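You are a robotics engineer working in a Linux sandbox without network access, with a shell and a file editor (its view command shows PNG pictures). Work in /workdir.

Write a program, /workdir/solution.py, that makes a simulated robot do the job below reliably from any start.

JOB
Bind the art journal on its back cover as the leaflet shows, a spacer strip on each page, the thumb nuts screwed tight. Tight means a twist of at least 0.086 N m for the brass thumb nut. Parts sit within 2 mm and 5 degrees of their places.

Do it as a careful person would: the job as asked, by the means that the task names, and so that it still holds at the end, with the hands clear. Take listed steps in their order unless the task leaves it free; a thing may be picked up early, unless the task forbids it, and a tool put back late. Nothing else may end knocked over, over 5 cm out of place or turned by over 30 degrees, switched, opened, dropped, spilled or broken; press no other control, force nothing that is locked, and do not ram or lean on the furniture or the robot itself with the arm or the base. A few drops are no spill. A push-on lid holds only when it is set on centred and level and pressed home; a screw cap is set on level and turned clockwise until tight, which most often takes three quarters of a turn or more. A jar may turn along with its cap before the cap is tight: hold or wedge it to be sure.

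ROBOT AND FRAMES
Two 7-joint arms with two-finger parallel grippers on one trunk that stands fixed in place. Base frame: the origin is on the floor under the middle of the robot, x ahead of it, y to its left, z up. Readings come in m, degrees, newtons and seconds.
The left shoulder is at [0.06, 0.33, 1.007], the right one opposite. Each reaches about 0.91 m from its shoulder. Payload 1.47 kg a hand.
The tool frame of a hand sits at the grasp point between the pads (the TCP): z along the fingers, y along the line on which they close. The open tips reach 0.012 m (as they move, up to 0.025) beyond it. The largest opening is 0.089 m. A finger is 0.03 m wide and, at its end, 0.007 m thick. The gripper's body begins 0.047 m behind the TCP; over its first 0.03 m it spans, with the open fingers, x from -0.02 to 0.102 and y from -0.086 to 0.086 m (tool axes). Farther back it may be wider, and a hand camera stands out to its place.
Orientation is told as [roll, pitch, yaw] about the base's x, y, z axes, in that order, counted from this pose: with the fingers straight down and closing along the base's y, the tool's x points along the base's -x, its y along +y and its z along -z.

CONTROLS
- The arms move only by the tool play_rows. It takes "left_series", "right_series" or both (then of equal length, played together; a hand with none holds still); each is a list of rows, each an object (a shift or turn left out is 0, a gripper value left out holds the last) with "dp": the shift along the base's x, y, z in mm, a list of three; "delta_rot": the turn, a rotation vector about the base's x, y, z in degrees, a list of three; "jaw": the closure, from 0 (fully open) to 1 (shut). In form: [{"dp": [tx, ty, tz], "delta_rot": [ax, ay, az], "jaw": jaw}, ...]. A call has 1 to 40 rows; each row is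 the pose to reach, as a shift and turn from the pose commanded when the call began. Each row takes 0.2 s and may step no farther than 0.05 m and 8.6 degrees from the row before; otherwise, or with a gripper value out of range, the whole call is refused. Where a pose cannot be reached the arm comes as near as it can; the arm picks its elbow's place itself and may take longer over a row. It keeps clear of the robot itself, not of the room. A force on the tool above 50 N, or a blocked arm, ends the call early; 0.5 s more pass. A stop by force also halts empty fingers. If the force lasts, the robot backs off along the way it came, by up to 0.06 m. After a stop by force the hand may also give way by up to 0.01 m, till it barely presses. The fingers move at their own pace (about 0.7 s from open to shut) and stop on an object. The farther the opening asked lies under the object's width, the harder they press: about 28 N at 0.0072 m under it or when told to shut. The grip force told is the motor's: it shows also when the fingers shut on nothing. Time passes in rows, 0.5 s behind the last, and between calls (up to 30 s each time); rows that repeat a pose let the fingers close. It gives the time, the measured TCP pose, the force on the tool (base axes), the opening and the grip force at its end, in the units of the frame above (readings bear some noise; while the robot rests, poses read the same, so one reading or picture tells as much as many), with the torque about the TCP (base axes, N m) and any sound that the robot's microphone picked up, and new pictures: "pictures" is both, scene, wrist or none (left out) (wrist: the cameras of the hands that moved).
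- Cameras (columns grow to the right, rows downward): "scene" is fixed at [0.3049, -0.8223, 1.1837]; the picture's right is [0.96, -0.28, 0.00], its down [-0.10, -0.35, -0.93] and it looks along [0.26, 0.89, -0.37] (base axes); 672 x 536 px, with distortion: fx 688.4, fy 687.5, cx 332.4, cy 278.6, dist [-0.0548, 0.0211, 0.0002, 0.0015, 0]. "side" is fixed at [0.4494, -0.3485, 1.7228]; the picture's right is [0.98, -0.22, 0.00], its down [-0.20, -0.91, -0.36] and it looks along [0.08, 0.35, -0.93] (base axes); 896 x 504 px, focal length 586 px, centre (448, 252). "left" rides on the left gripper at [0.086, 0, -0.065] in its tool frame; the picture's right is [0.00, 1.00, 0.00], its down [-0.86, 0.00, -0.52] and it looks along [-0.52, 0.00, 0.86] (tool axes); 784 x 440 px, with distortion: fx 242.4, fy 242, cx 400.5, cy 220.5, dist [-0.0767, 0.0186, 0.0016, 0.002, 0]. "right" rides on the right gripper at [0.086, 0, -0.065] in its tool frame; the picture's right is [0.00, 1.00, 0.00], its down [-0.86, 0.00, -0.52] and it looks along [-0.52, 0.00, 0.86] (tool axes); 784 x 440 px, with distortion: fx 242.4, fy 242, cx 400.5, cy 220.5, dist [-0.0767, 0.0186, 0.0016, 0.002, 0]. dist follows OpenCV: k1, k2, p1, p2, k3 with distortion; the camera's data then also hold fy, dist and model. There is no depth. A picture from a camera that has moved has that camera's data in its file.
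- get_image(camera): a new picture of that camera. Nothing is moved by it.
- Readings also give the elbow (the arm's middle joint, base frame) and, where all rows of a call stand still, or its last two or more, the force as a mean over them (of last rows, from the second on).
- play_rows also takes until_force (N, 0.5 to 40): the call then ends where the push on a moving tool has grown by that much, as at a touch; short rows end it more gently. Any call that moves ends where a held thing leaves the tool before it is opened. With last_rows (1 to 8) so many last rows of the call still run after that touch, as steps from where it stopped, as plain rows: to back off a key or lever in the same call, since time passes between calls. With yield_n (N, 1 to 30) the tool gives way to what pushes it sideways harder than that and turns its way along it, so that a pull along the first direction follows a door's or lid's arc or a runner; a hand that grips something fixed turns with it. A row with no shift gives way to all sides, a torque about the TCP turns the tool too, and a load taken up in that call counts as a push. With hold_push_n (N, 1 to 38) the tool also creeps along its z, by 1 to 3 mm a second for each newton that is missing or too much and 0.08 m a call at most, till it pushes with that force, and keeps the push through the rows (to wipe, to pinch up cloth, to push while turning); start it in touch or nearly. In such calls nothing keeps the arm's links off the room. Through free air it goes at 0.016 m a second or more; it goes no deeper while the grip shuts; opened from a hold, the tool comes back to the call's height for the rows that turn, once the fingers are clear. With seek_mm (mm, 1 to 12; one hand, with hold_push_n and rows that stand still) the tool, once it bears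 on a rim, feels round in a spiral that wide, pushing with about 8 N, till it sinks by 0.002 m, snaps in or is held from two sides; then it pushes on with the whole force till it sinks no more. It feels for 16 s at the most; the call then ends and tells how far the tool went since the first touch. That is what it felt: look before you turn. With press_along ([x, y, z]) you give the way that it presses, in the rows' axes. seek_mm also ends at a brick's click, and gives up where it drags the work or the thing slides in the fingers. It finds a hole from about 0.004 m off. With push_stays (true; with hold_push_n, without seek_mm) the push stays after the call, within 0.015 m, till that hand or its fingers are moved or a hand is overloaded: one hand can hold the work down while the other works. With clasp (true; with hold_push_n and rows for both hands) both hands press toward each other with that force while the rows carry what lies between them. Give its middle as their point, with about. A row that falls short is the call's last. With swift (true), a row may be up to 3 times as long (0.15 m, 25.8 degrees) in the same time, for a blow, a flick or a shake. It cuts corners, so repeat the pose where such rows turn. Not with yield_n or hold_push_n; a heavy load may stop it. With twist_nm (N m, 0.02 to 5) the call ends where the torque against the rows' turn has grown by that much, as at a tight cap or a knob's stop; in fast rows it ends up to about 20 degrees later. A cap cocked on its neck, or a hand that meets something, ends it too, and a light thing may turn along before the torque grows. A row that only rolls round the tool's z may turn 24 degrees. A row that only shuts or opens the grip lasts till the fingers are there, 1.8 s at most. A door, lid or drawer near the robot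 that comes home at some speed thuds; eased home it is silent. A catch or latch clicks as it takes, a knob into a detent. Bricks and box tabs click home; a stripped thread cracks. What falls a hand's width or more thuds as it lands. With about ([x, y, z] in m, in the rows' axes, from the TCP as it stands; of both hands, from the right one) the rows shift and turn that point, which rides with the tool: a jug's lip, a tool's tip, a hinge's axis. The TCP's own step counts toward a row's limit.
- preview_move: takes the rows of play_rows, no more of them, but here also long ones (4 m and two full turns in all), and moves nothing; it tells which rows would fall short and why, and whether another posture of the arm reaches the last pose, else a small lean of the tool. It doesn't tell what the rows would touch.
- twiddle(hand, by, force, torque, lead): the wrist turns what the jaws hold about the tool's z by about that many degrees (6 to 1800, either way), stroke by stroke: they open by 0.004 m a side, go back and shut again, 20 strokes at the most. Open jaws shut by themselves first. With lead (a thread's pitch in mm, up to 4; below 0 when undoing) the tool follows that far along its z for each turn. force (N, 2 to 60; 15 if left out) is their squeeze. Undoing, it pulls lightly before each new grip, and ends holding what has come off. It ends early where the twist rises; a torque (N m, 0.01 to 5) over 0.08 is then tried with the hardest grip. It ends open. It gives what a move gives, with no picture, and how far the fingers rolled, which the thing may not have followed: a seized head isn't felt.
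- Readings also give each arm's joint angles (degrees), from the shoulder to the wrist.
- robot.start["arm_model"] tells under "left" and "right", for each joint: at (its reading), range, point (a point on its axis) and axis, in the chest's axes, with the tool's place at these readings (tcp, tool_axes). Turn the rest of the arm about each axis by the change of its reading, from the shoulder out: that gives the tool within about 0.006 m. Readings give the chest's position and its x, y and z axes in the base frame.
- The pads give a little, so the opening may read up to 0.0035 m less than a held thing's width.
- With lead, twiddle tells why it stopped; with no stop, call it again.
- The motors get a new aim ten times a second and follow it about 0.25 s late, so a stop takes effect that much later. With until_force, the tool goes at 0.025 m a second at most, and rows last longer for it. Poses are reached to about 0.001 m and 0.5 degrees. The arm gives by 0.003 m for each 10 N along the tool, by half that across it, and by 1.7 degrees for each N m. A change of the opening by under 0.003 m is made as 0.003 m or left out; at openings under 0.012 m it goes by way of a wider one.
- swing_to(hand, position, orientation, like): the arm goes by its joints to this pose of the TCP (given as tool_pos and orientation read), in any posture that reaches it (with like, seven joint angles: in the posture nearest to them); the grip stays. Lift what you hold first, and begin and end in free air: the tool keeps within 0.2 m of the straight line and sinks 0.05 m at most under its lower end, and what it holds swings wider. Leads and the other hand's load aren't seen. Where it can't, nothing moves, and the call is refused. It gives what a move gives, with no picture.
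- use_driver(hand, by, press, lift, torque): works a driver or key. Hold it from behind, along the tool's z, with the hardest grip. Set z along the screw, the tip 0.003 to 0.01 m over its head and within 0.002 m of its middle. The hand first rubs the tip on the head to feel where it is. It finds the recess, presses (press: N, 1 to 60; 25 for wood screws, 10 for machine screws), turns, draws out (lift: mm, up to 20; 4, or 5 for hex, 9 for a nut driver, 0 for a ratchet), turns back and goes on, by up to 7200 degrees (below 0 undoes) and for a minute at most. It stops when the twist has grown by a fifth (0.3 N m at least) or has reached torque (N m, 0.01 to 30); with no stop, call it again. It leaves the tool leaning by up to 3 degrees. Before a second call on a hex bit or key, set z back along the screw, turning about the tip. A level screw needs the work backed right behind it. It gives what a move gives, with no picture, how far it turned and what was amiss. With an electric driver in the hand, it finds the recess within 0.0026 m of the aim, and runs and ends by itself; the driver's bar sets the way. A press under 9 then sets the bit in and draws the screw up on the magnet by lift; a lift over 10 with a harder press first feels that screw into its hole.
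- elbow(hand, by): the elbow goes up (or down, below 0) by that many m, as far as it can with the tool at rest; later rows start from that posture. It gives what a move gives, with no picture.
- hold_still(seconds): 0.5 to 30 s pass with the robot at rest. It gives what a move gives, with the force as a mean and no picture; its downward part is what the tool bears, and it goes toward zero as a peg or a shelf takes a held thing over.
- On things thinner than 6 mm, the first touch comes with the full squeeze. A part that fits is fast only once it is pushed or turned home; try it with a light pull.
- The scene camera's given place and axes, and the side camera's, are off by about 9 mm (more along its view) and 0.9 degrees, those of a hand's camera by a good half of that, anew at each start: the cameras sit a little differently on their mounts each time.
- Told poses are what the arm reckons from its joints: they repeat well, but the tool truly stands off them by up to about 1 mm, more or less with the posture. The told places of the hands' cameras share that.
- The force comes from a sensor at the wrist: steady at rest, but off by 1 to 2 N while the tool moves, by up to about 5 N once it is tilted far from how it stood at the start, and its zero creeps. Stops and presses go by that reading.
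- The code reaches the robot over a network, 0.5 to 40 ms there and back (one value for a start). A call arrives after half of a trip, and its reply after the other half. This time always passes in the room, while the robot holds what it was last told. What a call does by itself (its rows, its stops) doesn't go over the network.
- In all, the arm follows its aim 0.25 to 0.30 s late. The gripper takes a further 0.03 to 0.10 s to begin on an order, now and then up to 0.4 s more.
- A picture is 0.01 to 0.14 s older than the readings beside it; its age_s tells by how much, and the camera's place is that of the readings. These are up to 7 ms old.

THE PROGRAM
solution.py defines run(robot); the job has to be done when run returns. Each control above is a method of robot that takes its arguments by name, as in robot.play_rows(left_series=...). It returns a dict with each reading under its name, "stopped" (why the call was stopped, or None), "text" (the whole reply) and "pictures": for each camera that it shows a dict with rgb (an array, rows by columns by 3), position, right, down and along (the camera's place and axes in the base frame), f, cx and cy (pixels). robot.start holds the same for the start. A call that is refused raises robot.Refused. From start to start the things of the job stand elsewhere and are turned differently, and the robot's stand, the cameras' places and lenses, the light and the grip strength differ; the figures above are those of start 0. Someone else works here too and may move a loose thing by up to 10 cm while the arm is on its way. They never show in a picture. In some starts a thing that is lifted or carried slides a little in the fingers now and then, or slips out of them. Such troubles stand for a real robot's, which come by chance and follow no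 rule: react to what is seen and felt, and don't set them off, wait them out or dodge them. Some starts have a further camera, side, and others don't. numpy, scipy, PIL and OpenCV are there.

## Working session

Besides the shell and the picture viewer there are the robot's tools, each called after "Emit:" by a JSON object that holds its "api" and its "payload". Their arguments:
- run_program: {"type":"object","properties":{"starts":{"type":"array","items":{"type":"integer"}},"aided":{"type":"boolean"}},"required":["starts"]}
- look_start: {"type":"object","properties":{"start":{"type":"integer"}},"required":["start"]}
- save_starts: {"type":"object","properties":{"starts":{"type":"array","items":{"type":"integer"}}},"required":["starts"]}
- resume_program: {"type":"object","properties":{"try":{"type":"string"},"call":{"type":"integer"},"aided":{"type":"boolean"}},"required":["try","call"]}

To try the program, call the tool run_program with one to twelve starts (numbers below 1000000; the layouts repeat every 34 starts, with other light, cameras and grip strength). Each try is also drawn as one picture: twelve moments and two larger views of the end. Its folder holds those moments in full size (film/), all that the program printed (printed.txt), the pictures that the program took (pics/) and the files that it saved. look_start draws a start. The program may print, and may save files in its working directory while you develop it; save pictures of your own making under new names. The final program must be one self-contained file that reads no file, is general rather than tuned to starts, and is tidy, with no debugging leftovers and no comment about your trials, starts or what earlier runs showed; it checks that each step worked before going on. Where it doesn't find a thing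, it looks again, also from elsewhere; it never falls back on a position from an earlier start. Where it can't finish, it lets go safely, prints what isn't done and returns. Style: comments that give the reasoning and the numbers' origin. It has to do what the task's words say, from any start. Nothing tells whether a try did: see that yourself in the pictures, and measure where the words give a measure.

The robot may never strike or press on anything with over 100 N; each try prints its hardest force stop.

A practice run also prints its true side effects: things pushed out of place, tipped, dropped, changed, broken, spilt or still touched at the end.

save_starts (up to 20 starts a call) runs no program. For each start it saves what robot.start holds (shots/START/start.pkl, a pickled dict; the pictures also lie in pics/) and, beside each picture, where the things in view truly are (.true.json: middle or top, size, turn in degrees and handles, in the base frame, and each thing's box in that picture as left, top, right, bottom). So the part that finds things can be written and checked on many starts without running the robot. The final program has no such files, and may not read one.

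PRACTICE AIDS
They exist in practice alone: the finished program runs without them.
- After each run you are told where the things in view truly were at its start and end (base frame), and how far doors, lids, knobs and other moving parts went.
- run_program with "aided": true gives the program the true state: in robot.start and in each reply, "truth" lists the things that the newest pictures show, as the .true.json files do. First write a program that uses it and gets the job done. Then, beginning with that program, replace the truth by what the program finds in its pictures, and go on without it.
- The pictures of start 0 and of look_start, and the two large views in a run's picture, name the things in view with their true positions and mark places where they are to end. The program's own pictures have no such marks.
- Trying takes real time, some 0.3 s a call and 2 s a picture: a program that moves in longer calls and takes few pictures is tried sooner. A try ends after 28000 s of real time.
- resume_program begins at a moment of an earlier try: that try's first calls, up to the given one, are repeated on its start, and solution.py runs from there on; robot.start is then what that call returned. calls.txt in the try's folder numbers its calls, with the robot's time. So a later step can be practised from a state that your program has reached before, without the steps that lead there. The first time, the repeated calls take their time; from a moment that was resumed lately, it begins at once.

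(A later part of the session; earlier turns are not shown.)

Emit:
{"api": "run_program", "payload": {"starts": [45,57,9,10,12,15,18,20], "aided": true}}

```text
start 45: the program ran to its end; ended at 835 s after 489 calls; force stops 0; side effects: none; picture: runs/025_start45/film.png
truly, at the start (base frame, m): blue page middle [0.642, 0.261, 0.76], turned -90.0 degrees; spacer strip middle [0.628, 0.101, 0.758], turned -90.0 degrees; yellow page middle [0.726, -0.211, 0.76], turned -90.0 degrees; spacer strip middle [0.628, -0.051, 0.758], turned -90.0 degrees; green page middle [0.81, 0.261, 0.76], turned -90.0 degrees; spacer strip middle [0.672, 0.101, 0.758], turned -90.0 degrees; pink page middle [0.726, 0.261, 0.76], turned -90.0 degrees; spacer strip middle [0.672, -0.051, 0.758], turned -90.0 degrees; front cover middle [0.81, -0.211, 0.758], turned -90.0 degrees; cream washer middle [0.642, -0.18, 0.758], turned -90.0 degrees; cream washer middle [0.642, -0.24, 0.758], turned -90.0 degrees; brass thumb nut middle [0.627, -0.147, 0.755], turned -18.0 degrees; brass thumb nut middle [0.704, 0.146, 0.755], turned -48.0 degrees; binding board middle [0.726, 0.025, 0.75], turned -90.0 degrees; back cover middle [0.748, 0.025, 0.776], turned -90.0 degrees; letter y block middle [0.691, -0.353, 0.762], turned -90.0 degrees
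truly, at the end (base frame, m): blue page middle [0.748, 0.025, 0.763], turned -90.0 degrees; spacer strip middle [0.767, 0.024, 0.774], turned -90.0 degrees; yellow page middle [0.748, 0.025, 0.768], turned -90.0 degrees; spacer strip middle [0.767, 0.025, 0.78], turned -90.0 degrees; green page middle [0.748, 0.025, 0.773], turned -90.0 degrees; spacer strip middle [0.767, 0.024, 0.764], turned -90.0 degrees; pink page middle [0.748, 0.025, 0.779], turned -90.0 degrees; spacer strip middle [0.767, 0.024, 0.769], turned -90.0 degrees; front cover middle [0.81, -0.211, 0.758], turned -90.0 degrees; cream washer middle [0.642, -0.18, 0.758], turned -90.0 degrees; cream washer middle [0.642, -0.24, 0.758], turned -90.0 degrees; brass thumb nut middle [0.627, -0.147, 0.755], turned -18.0 degrees; brass thumb nut middle [0.704, 0.146, 0.755], turned -48.0 degrees; letter u block middle [0.691, -0.449, 0.762], turned -90.0 degrees; letter k block middle [0.691, -0.401, 0.762], turned -90.0 degrees; letter y block middle [0.691, -0.353, 0.762], turned -90.0 degrees
Not done, since the spacer strip could not be put on. Still to be put on: spacer strip, front cover, washer, washer, thumb nut, thumb nut.

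start 57: the program ran to its end; ended at 1401 s after 730 calls; force stops 0; side effects: none; picture: runs/025_start57/film.png
truly, at the start (base frame, m): blue page middle [0.642, 0.111, 0.76], turned -90.0 degrees; spacer strip middle [0.628, -0.049, 0.758], turned -90.0 degrees; yellow page middle [0.726, -0.361, 0.76], turned -90.0 degrees; spacer strip middle [0.628, -0.201, 0.758], turned -90.0 degrees; green page middle [0.81, 0.111, 0.76], turned -90.0 degrees; spacer strip middle [0.672, -0.049, 0.758], turned -90.0 degrees; pink page middle [0.726, 0.111, 0.76], turned -90.0 degrees; spacer strip middle [0.672, -0.201, 0.758], turned -90.0 degrees; front cover middle [0.81, -0.361, 0.758], turned -90.0 degrees; cream washer middle [0.642, -0.33, 0.758], turned -90.0 degrees; cream washer middle [0.642, -0.39, 0.758], turned -90.0 degrees; brass thumb nut middle [0.744, -0.249, 0.755], turned 169.0 degrees; brass thumb nut middle [0.706, 0.017, 0.755], turned -150.0 degrees
truly, at the end (base frame, m): blue page middle [0.748, -0.125, 0.763], turned -90.0 degrees; spacer strip middle [0.804, -0.135, 0.75], turned -82.0 degrees; yellow page middle [0.748, -0.125, 0.768], turned -90.0 degrees; spacer strip middle [0.767, -0.125, 0.775], turned -90.0 degrees; green page middle [0.748, -0.125, 0.773], turned -90.0 degrees; spacer strip middle [0.767, -0.125, 0.769], turned -90.0 degrees; pink page middle [0.748, -0.125, 0.779], turned -90.0 degrees; spacer strip middle [0.767, -0.125, 0.764], turned -90.0 degrees; front cover middle [0.81, -0.361, 0.758], turned -90.0 degrees; cream washer middle [0.642, -0.33, 0.758], turned -90.0 degrees; cream washer middle [0.642, -0.39, 0.758], turned -90.0 degrees; brass thumb nut middle [0.744, -0.249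, 0.755], turned 169.0 degrees; brass thumb nut middle [0.706, 0.017, 0.755], turned -150.0 degrees; back cover middle [0.748, -0.125, 0.776], turned -90.0 degrees; journal leaflet middle [0.919, -0.125, 0.883], turned -90.0 degrees; binding board middle [0.726, -0.125, 0.75], turned -90.0 degrees
time up

start 9: the program ran to its end; ended at 681 s after 364 calls; force stops 0; side effects: none; picture: runs/025_start9/film.png
truly, at the start (base frame, m): blue page middle [0.592, 0.161, 0.76], turned -90.0 degrees; spacer strip middle [0.578, 0.001, 0.758], turned -90.0 degrees; yellow page middle [0.676, -0.311, 0.76], turned -90.0 degrees; spacer strip middle [0.578, -0.151, 0.758], turned -90.0 degrees; green page middle [0.76, 0.161, 0.76], turned -90.0 degrees; spacer strip middle [0.622, 0.001, 0.758], turned -90.0 degrees; pink page middle [0.676, 0.161, 0.76], turned -90.0 degrees; spacer strip middle [0.622, -0.151, 0.758], turned -90.0 degrees; front cover middle [0.76, -0.311, 0.758], turned -90.0 degrees; cream washer middle [0.592, -0.28, 0.758], turned -90.0 degrees; cream washer middle [0.592, -0.34, 0.758], turned -90.0 degrees; brass thumb nut middle [0.765, -0.147, 0.755], turned -73.0 degrees; brass thumb nut middle [0.674, 0.035, 0.755], turned 34.0 degrees; binding board middle [0.676, -0.075, 0.75], turned -90.0 degrees; back cover middle [0.698, -0.075, 0.776], turned -90.0 degrees; letter y block middle [0.641, -0.453, 0.762], turned -90.0 degrees
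truly, at the end (base frame, m): blue page middle [0.698, -0.076, 0.763], turned -89.0 degrees; spacer strip middle [0.578, 0.001, 0.758], turned -90.0 degrees; yellow page middle [0.676, -0.311, 0.76], turned -90.0 degrees; spacer strip middle [0.578, -0.151, 0.758], turned -90.0 degrees; green page middle [0.76, 0.161, 0.76], turned -90.0 degrees; spacer strip middle [0.622, 0.001, 0.758], turned -90.0 degrees; pink page middle [0.676, 0.161, 0.76], turned -90.0 degrees; spacer strip middle [0.704, -0.094, 0.764], turned -90.0 degrees; front cover middle [0.76, -0.311, 0.758], turned -90.0 degrees; cream washer middle [0.592, -0.28, 0.758], turned -90.0 degrees; cream washer middle [0.592, -0.34, 0.758], turned -90.0 degrees; brass thumb nut middle [0.692, -0.208, 0.755], turned -73.0 degrees; brass thumb nut middle [0.674, 0.035, 0.755], turned 34.0 degrees; letter k block middle [0.641, -0.501, 0.762], turned -90.0 degrees; letter y block middle [0.641, -0.453, 0.762], turned -90.0 degrees; letter u block middle [0.641, -0.549, 0.762], turned -90.0 degrees
Not done, since the spacer strip could not be put on. Still to be put on: spacer strip, yellow page, spacer strip, green page, spacer strip, pink page, spacer strip, front cover, washer, washer, thumb nut, thumb nut.

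start 10: the program ran to its end; ended at 944 s after 599 calls; force stops 0; side effects: none; picture: runs/025_start10/film.png
truly, at the start (base frame, m): blue page middle [0.592, 0.211, 0.76], turned -90.0 degrees; spacer strip middle [0.578, 0.051, 0.758], turned -90.0 degrees; yellow page middle [0.676, -0.261, 0.76], turned -90.0 degrees; spacer strip middle [0.578, -0.101, 0.758], turned -90.0 degrees; green page middle [0.76, 0.211, 0.76], turned -90.0 degrees; spacer strip middle [0.622, 0.051, 0.758], turned -90.0 degrees; pink page middle [0.676, 0.211, 0.76], turned -90.0 degrees; spacer strip middle [0.622, -0.101, 0.758], turned -90.0 degrees; front cover middle [0.76, -0.261, 0.758], turned -90.0 degrees; cream washer middle [0.592, -0.23, 0.758], turned -90.0 degrees; cream washer middle [0.592, -0.29, 0.758], turned -90.0 degrees; brass thumb nut middle [0.708, 0.066, 0.755], turned -172.0 degrees; brass thumb nut middle [0.69, 0.098, 0.755], turned 90.0 degrees; binding board middle [0.676, -0.025, 0.75], turned -90.0 degrees; back cover middle [0.698, -0.025, 0.776], turned -90.0 degrees
truly, at the end (base frame, m): blue page middle [0.697, -0.026, 0.763], turned -90.0 degrees; spacer strip middle [0.716, -0.025, 0.774], turned -90.0 degrees; yellow page middle [0.697, -0.025, 0.768], turned -90.0 degrees; spacer strip middle [0.716, -0.026, 0.78], turned -90.0 degrees; green page middle [0.697, -0.026, 0.773], turned -90.0 degrees; spacer strip middle [0.716, -0.025, 0.764], turned -90.0 degrees; pink page middle [0.697, -0.025, 0.779], turned -90.0 degrees; spacer strip middle [0.716, -0.026, 0.769], turned -90.0 degrees; front cover middle [0.697, -0.025, 0.783], turned -90.0 degrees; cream washer middle [0.717, -0.068, 0.786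], turned -89.0 degrees; cream washer middle [0.716, 0.017, 0.786], turned -106.0 degrees; brass thumb nut middle [0.717, -0.067, 0.798], turned 173.0 degrees; brass thumb nut middle [0.717, 0.017, 0.798], turned -151.0 degrees; letter u block middle [0.641, -0.499, 0.762], turned -90.0 degrees; letter k block middle [0.641, -0.451, 0.762], turned -90.0 degrees; letter y block middle [0.641, -0.403, 0.762], turned -90.0 degrees
The journal is bound.

start 12: the program ran to its end; ended at 946 s after 592 calls; force stops 0; side effects: none; picture: runs/025_start12/film.png
truly, at the start (base frame, m): blue page middle [0.592, 0.211, 0.76], turned -90.0 degrees; spacer strip middle [0.578, 0.051, 0.758], turned -90.0 degrees; yellow page middle [0.676, -0.261, 0.76], turned -90.0 degrees; spacer strip middle [0.578, -0.101, 0.758], turned -90.0 degrees; green page middle [0.76, 0.211, 0.76], turned -90.0 degrees; spacer strip middle [0.622, 0.051, 0.758], turned -90.0 degrees; pink page middle [0.676, 0.211, 0.76], turned -90.0 degrees; spacer strip middle [0.622, -0.101, 0.758], turned -90.0 degrees; front cover middle [0.76, -0.261, 0.758], turned -90.0 degrees; cream washer middle [0.592, -0.23, 0.758], turned -90.0 degrees; cream washer middle [0.592, -0.29, 0.758], turned -90.0 degrees; brass thumb nut middle [0.664, 0.077, 0.755], turned -164.0 degrees; brass thumb nut middle [0.732, 0.082, 0.755], turned 30.0 degrees; binding board middle [0.676, -0.025, 0.75], turned -90.0 degrees; back cover middle [0.698, -0.025, 0.776], turned -90.0 degrees; letter y block middle [0.641, -0.403, 0.762], turned -90.0 degrees
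truly, at the end (base frame, m): blue page middle [0.697, -0.026, 0.763], turned -90.0 degrees; spacer strip middle [0.717, -0.025, 0.774], turned -91.0 degrees; yellow page middle [0.697, -0.026, 0.768], turned -91.0 degrees; spacer strip middle [0.716, -0.025, 0.78], turned -90.0 degrees; green page middle [0.698, -0.026, 0.773], turned -91.0 degrees; spacer strip middle [0.716, -0.025, 0.764], turned -90.0 degrees; pink page middle [0.697, -0.026, 0.779], turned -90.0 degrees; spacer strip middle [0.717, -0.025, 0.769], turned -91.0 degrees; front cover middle [0.697, -0.025, 0.783], turned -90.0 degrees; cream washer middle [0.717, -0.068, 0.786], turned -91.0 degrees; cream washer middle [0.717, 0.017, 0.786], turned -152.0 degrees; brass thumb nut middle [0.717, 0.017, 0.798], turned -130.0 degrees; brass thumb nut middle [0.717, -0.067, 0.798], turned 89.0 degrees; letter u block middle [0.641, -0.499, 0.762], turned -90.0 degrees; letter k block middle [0.641, -0.451, 0.762], turned -90.0 degrees; letter y block middle [0.641, -0.403, 0.762], turned -90.0 degrees
The journal is bound.

start 15: the program ran to its end; ended at 1297 s after 737 calls; force stops 0; side effects: none; picture: runs/025_start15/film.png
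truly, at the start (base frame, m): blue page middle [0.542, 0.261, 0.76], turned -90.0 degrees; spacer strip middle [0.528, 0.101, 0.758], turned -90.0 degrees; yellow page middle [0.626, -0.211, 0.76], turned -90.0 degrees; spacer strip middle [0.528, -0.051, 0.758], turned -90.0 degrees; green page middle [0.71, 0.261, 0.76], turned -90.0 degrees; spacer strip middle [0.572, 0.101, 0.758], turned -90.0 degrees; pink page middle [0.626, 0.261, 0.76], turned -90.0 degrees; spacer strip middle [0.572, -0.051, 0.758], turned -90.0 degrees; front cover middle [0.71, -0.211, 0.758], turned -90.0 degrees; cream washer middle [0.542, -0.18, 0.758], turned -90.0 degrees; cream washer middle [0.542, -0.24, 0.758], turned -90.0 degrees; brass thumb nut middle [0.72, 0.047, 0.755], turned 153.0 degrees; brass thumb nut middle [0.708, -0.111, 0.755], turned -179.0 degrees; letter y block middle [0.591, -0.353, 0.762], turned -90.0 degrees; letter k block middle [0.591, -0.401, 0.762], turned -90.0 degrees; letter e block middle [0.646, -0.353, 0.762], turned -90.0 degrees
truly, at the end (base frame, m): blue page middle [0.647, 0.025, 0.763], turned -90.0 degrees; spacer strip middle [0.666, 0.025, 0.774], turned -90.0 degrees; yellow page middle [0.647, 0.025, 0.768], turned -90.0 degrees; spacer strip middle [0.666, 0.025, 0.78], turned -90.0 degrees; green page middle [0.647, 0.025, 0.773], turned -90.0 degrees; spacer strip middle [0.666, 0.025, 0.764], turned -90.0 degrees; pink page middle [0.647, 0.025, 0.779], turned -90.0 degrees; spacer strip middle [0.666, 0.024, 0.769], turned -90.0 degrees; front cover middle [0.647, 0.025, 0.783], turned -90.0 degrees; cream washer middle [0.665, -0.017, 0.786], turned -92.0 degrees; cream washer middle [0.666, 0.067, 0.786], turned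 154.0 degrees; brass thumb nut middle [0.666, -0.017, 0.798], turned 141.0 degrees; brass thumb nut middle [0.666, 0.067, 0.798], turned 47.0 degrees; letter u block middle [0.591, -0.449, 0.762], turned -90.0 degrees; letter k block middle [0.591, -0.401, 0.762], turned -90.0 degrees; letter s block middle [0.646, -0.449, 0.762], turned -90.0 degrees
The journal is bound.

start 18: the program ran to its end; ended at 1400 s after 808 calls; force stops 0; side effects: aj nut1 is still touched; picture: runs/025_start18/film.png
truly, at the start (base frame, m): blue page middle [0.592, 0.161, 0.76], turned -90.0 degrees; spacer strip middle [0.578, 0.001, 0.758], turned -90.0 degrees; yellow page middle [0.676, -0.311, 0.76], turned -90.0 degrees; spacer strip middle [0.578, -0.151, 0.758], turned -90.0 degrees; green page middle [0.76, 0.161, 0.76], turned -90.0 degrees; spacer strip middle [0.622, 0.001, 0.758], turned -90.0 degrees; pink page middle [0.676, 0.161, 0.76], turned -90.0 degrees; spacer strip middle [0.622, -0.151, 0.758], turned -90.0 degrees; front cover middle [0.76, -0.311, 0.758], turned -90.0 degrees; cream washer middle [0.592, -0.28, 0.758], turned -90.0 degrees; cream washer middle [0.592, -0.34, 0.758], turned -90.0 degrees; brass thumb nut middle [0.67, 0.013, 0.755], turned 178.0 degrees; brass thumb nut middle [0.575, -0.408, 0.746], turned 165.0 degrees; binding board middle [0.676, -0.075, 0.75], turned -90.0 degrees; back cover middle [0.698, -0.075, 0.776], turned -90.0 degrees
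truly, at the end (base frame, m): blue page middle [0.697, -0.076, 0.763], turned -90.0 degrees; spacer strip middle [0.717, -0.076, 0.774], turned -90.0 degrees; yellow page middle [0.697, -0.076, 0.768], turned -90.0 degrees; spacer strip middle [0.716, -0.076, 0.78], turned -90.0 degrees; green page middle [0.698, -0.075, 0.773], turned -90.0 degrees; spacer strip middle [0.716, -0.076, 0.769], turned -90.0 degrees; pink page middle [0.698, -0.075, 0.779], turned -90.0 degrees; spacer strip middle [0.716, -0.075, 0.764], turned -90.0 degrees; front cover middle [0.697, -0.076, 0.783], turned -90.0 degrees; cream washer middle [0.716, -0.118, 0.786], turned -90.0 degrees; cream washer middle [0.717, -0.034, 0.786], turned -119.0 degrees; brass thumb nut middle [0.716, -0.118, 0.798], turned -171.0 degrees; brass thumb nut middle [0.677, -0.316, 0.755], turned -164.0 degrees; letter e block middle [0.696, -0.453, 0.762], turned -90.0 degrees; letter y block middle [0.641, -0.453, 0.762], turned -90.0 degrees; letter t block middle [0.696, -0.501, 0.762], turned -90.0 degrees
time up

start 20: the program ran to its end; ended at 1002 s after 617 calls; force stops 0; side effects: none; picture: runs/025_start20/film.png
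truly, at the start (base frame, m): blue page middle [0.592, 0.261, 0.76], turned -90.0 degrees; spacer strip middle [0.578, 0.101, 0.758], turned -90.0 degrees; yellow page middle [0.676, -0.211, 0.76], turned -90.0 degrees; spacer strip middle [0.578, -0.051, 0.758], turned -90.0 degrees; green page middle [0.76, 0.261, 0.76], turned -90.0 degrees; spacer strip middle [0.622, 0.101, 0.758], turned -90.0 degrees; pink page middle [0.676, 0.261, 0.76], turned -90.0 degrees; spacer strip middle [0.622, -0.051, 0.758], turned -90.0 degrees; front cover middle [0.76, -0.211, 0.758], turned -90.0 degrees; cream washer middle [0.592, -0.18, 0.758], turned -90.0 degrees; cream washer middle [0.592, -0.24, 0.758], turned -90.0 degrees; brass thumb nut middle [0.76, 0.002, 0.755], turned 34.0 degrees; brass thumb nut middle [0.73, 0.127, 0.755], turned 34.0 degrees; letter y block middle [0.641, -0.353, 0.762], turned -90.0 degrees; binding board middle [0.676, 0.025, 0.75], turned -90.0 degrees; back cover middle [0.698, 0.025, 0.776], turned -90.0 degrees
truly, at the end (base frame, m): blue page middle [0.697, 0.023, 0.763], turned -90.0 degrees; spacer strip middle [0.716, 0.023, 0.774], turned -90.0 degrees; yellow page middle [0.697, 0.023, 0.768], turned -90.0 degrees; spacer strip middle [0.716, 0.023, 0.78], turned -90.0 degrees; green page middle [0.697, 0.023, 0.773], turned -90.0 degrees; spacer strip middle [0.716, 0.023, 0.764], turned -90.0 degrees; pink page middle [0.697, 0.023, 0.779], turned -90.0 degrees; spacer strip middle [0.716, 0.023, 0.769], turned -90.0 degrees; front cover middle [0.697, 0.023, 0.783], turned -90.0 degrees; cream washer middle [0.716, -0.018, 0.786], turned -60.0 degrees; cream washer middle [0.716, 0.065, 0.786], turned -122.0 degrees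; brass thumb nut middle [0.715, -0.019, 0.798], turned -54.0 degrees; brass thumb nut middle [0.716, 0.065, 0.798], turned -3.0 degrees; letter u block middle [0.641, -0.449, 0.762], turned -90.0 degrees; letter k block middle [0.641, -0.401, 0.762], turned -90.0 degrees; letter y block middle [0.641, -0.353, 0.762], turned -90.0 degrees
The journal is bound.
```

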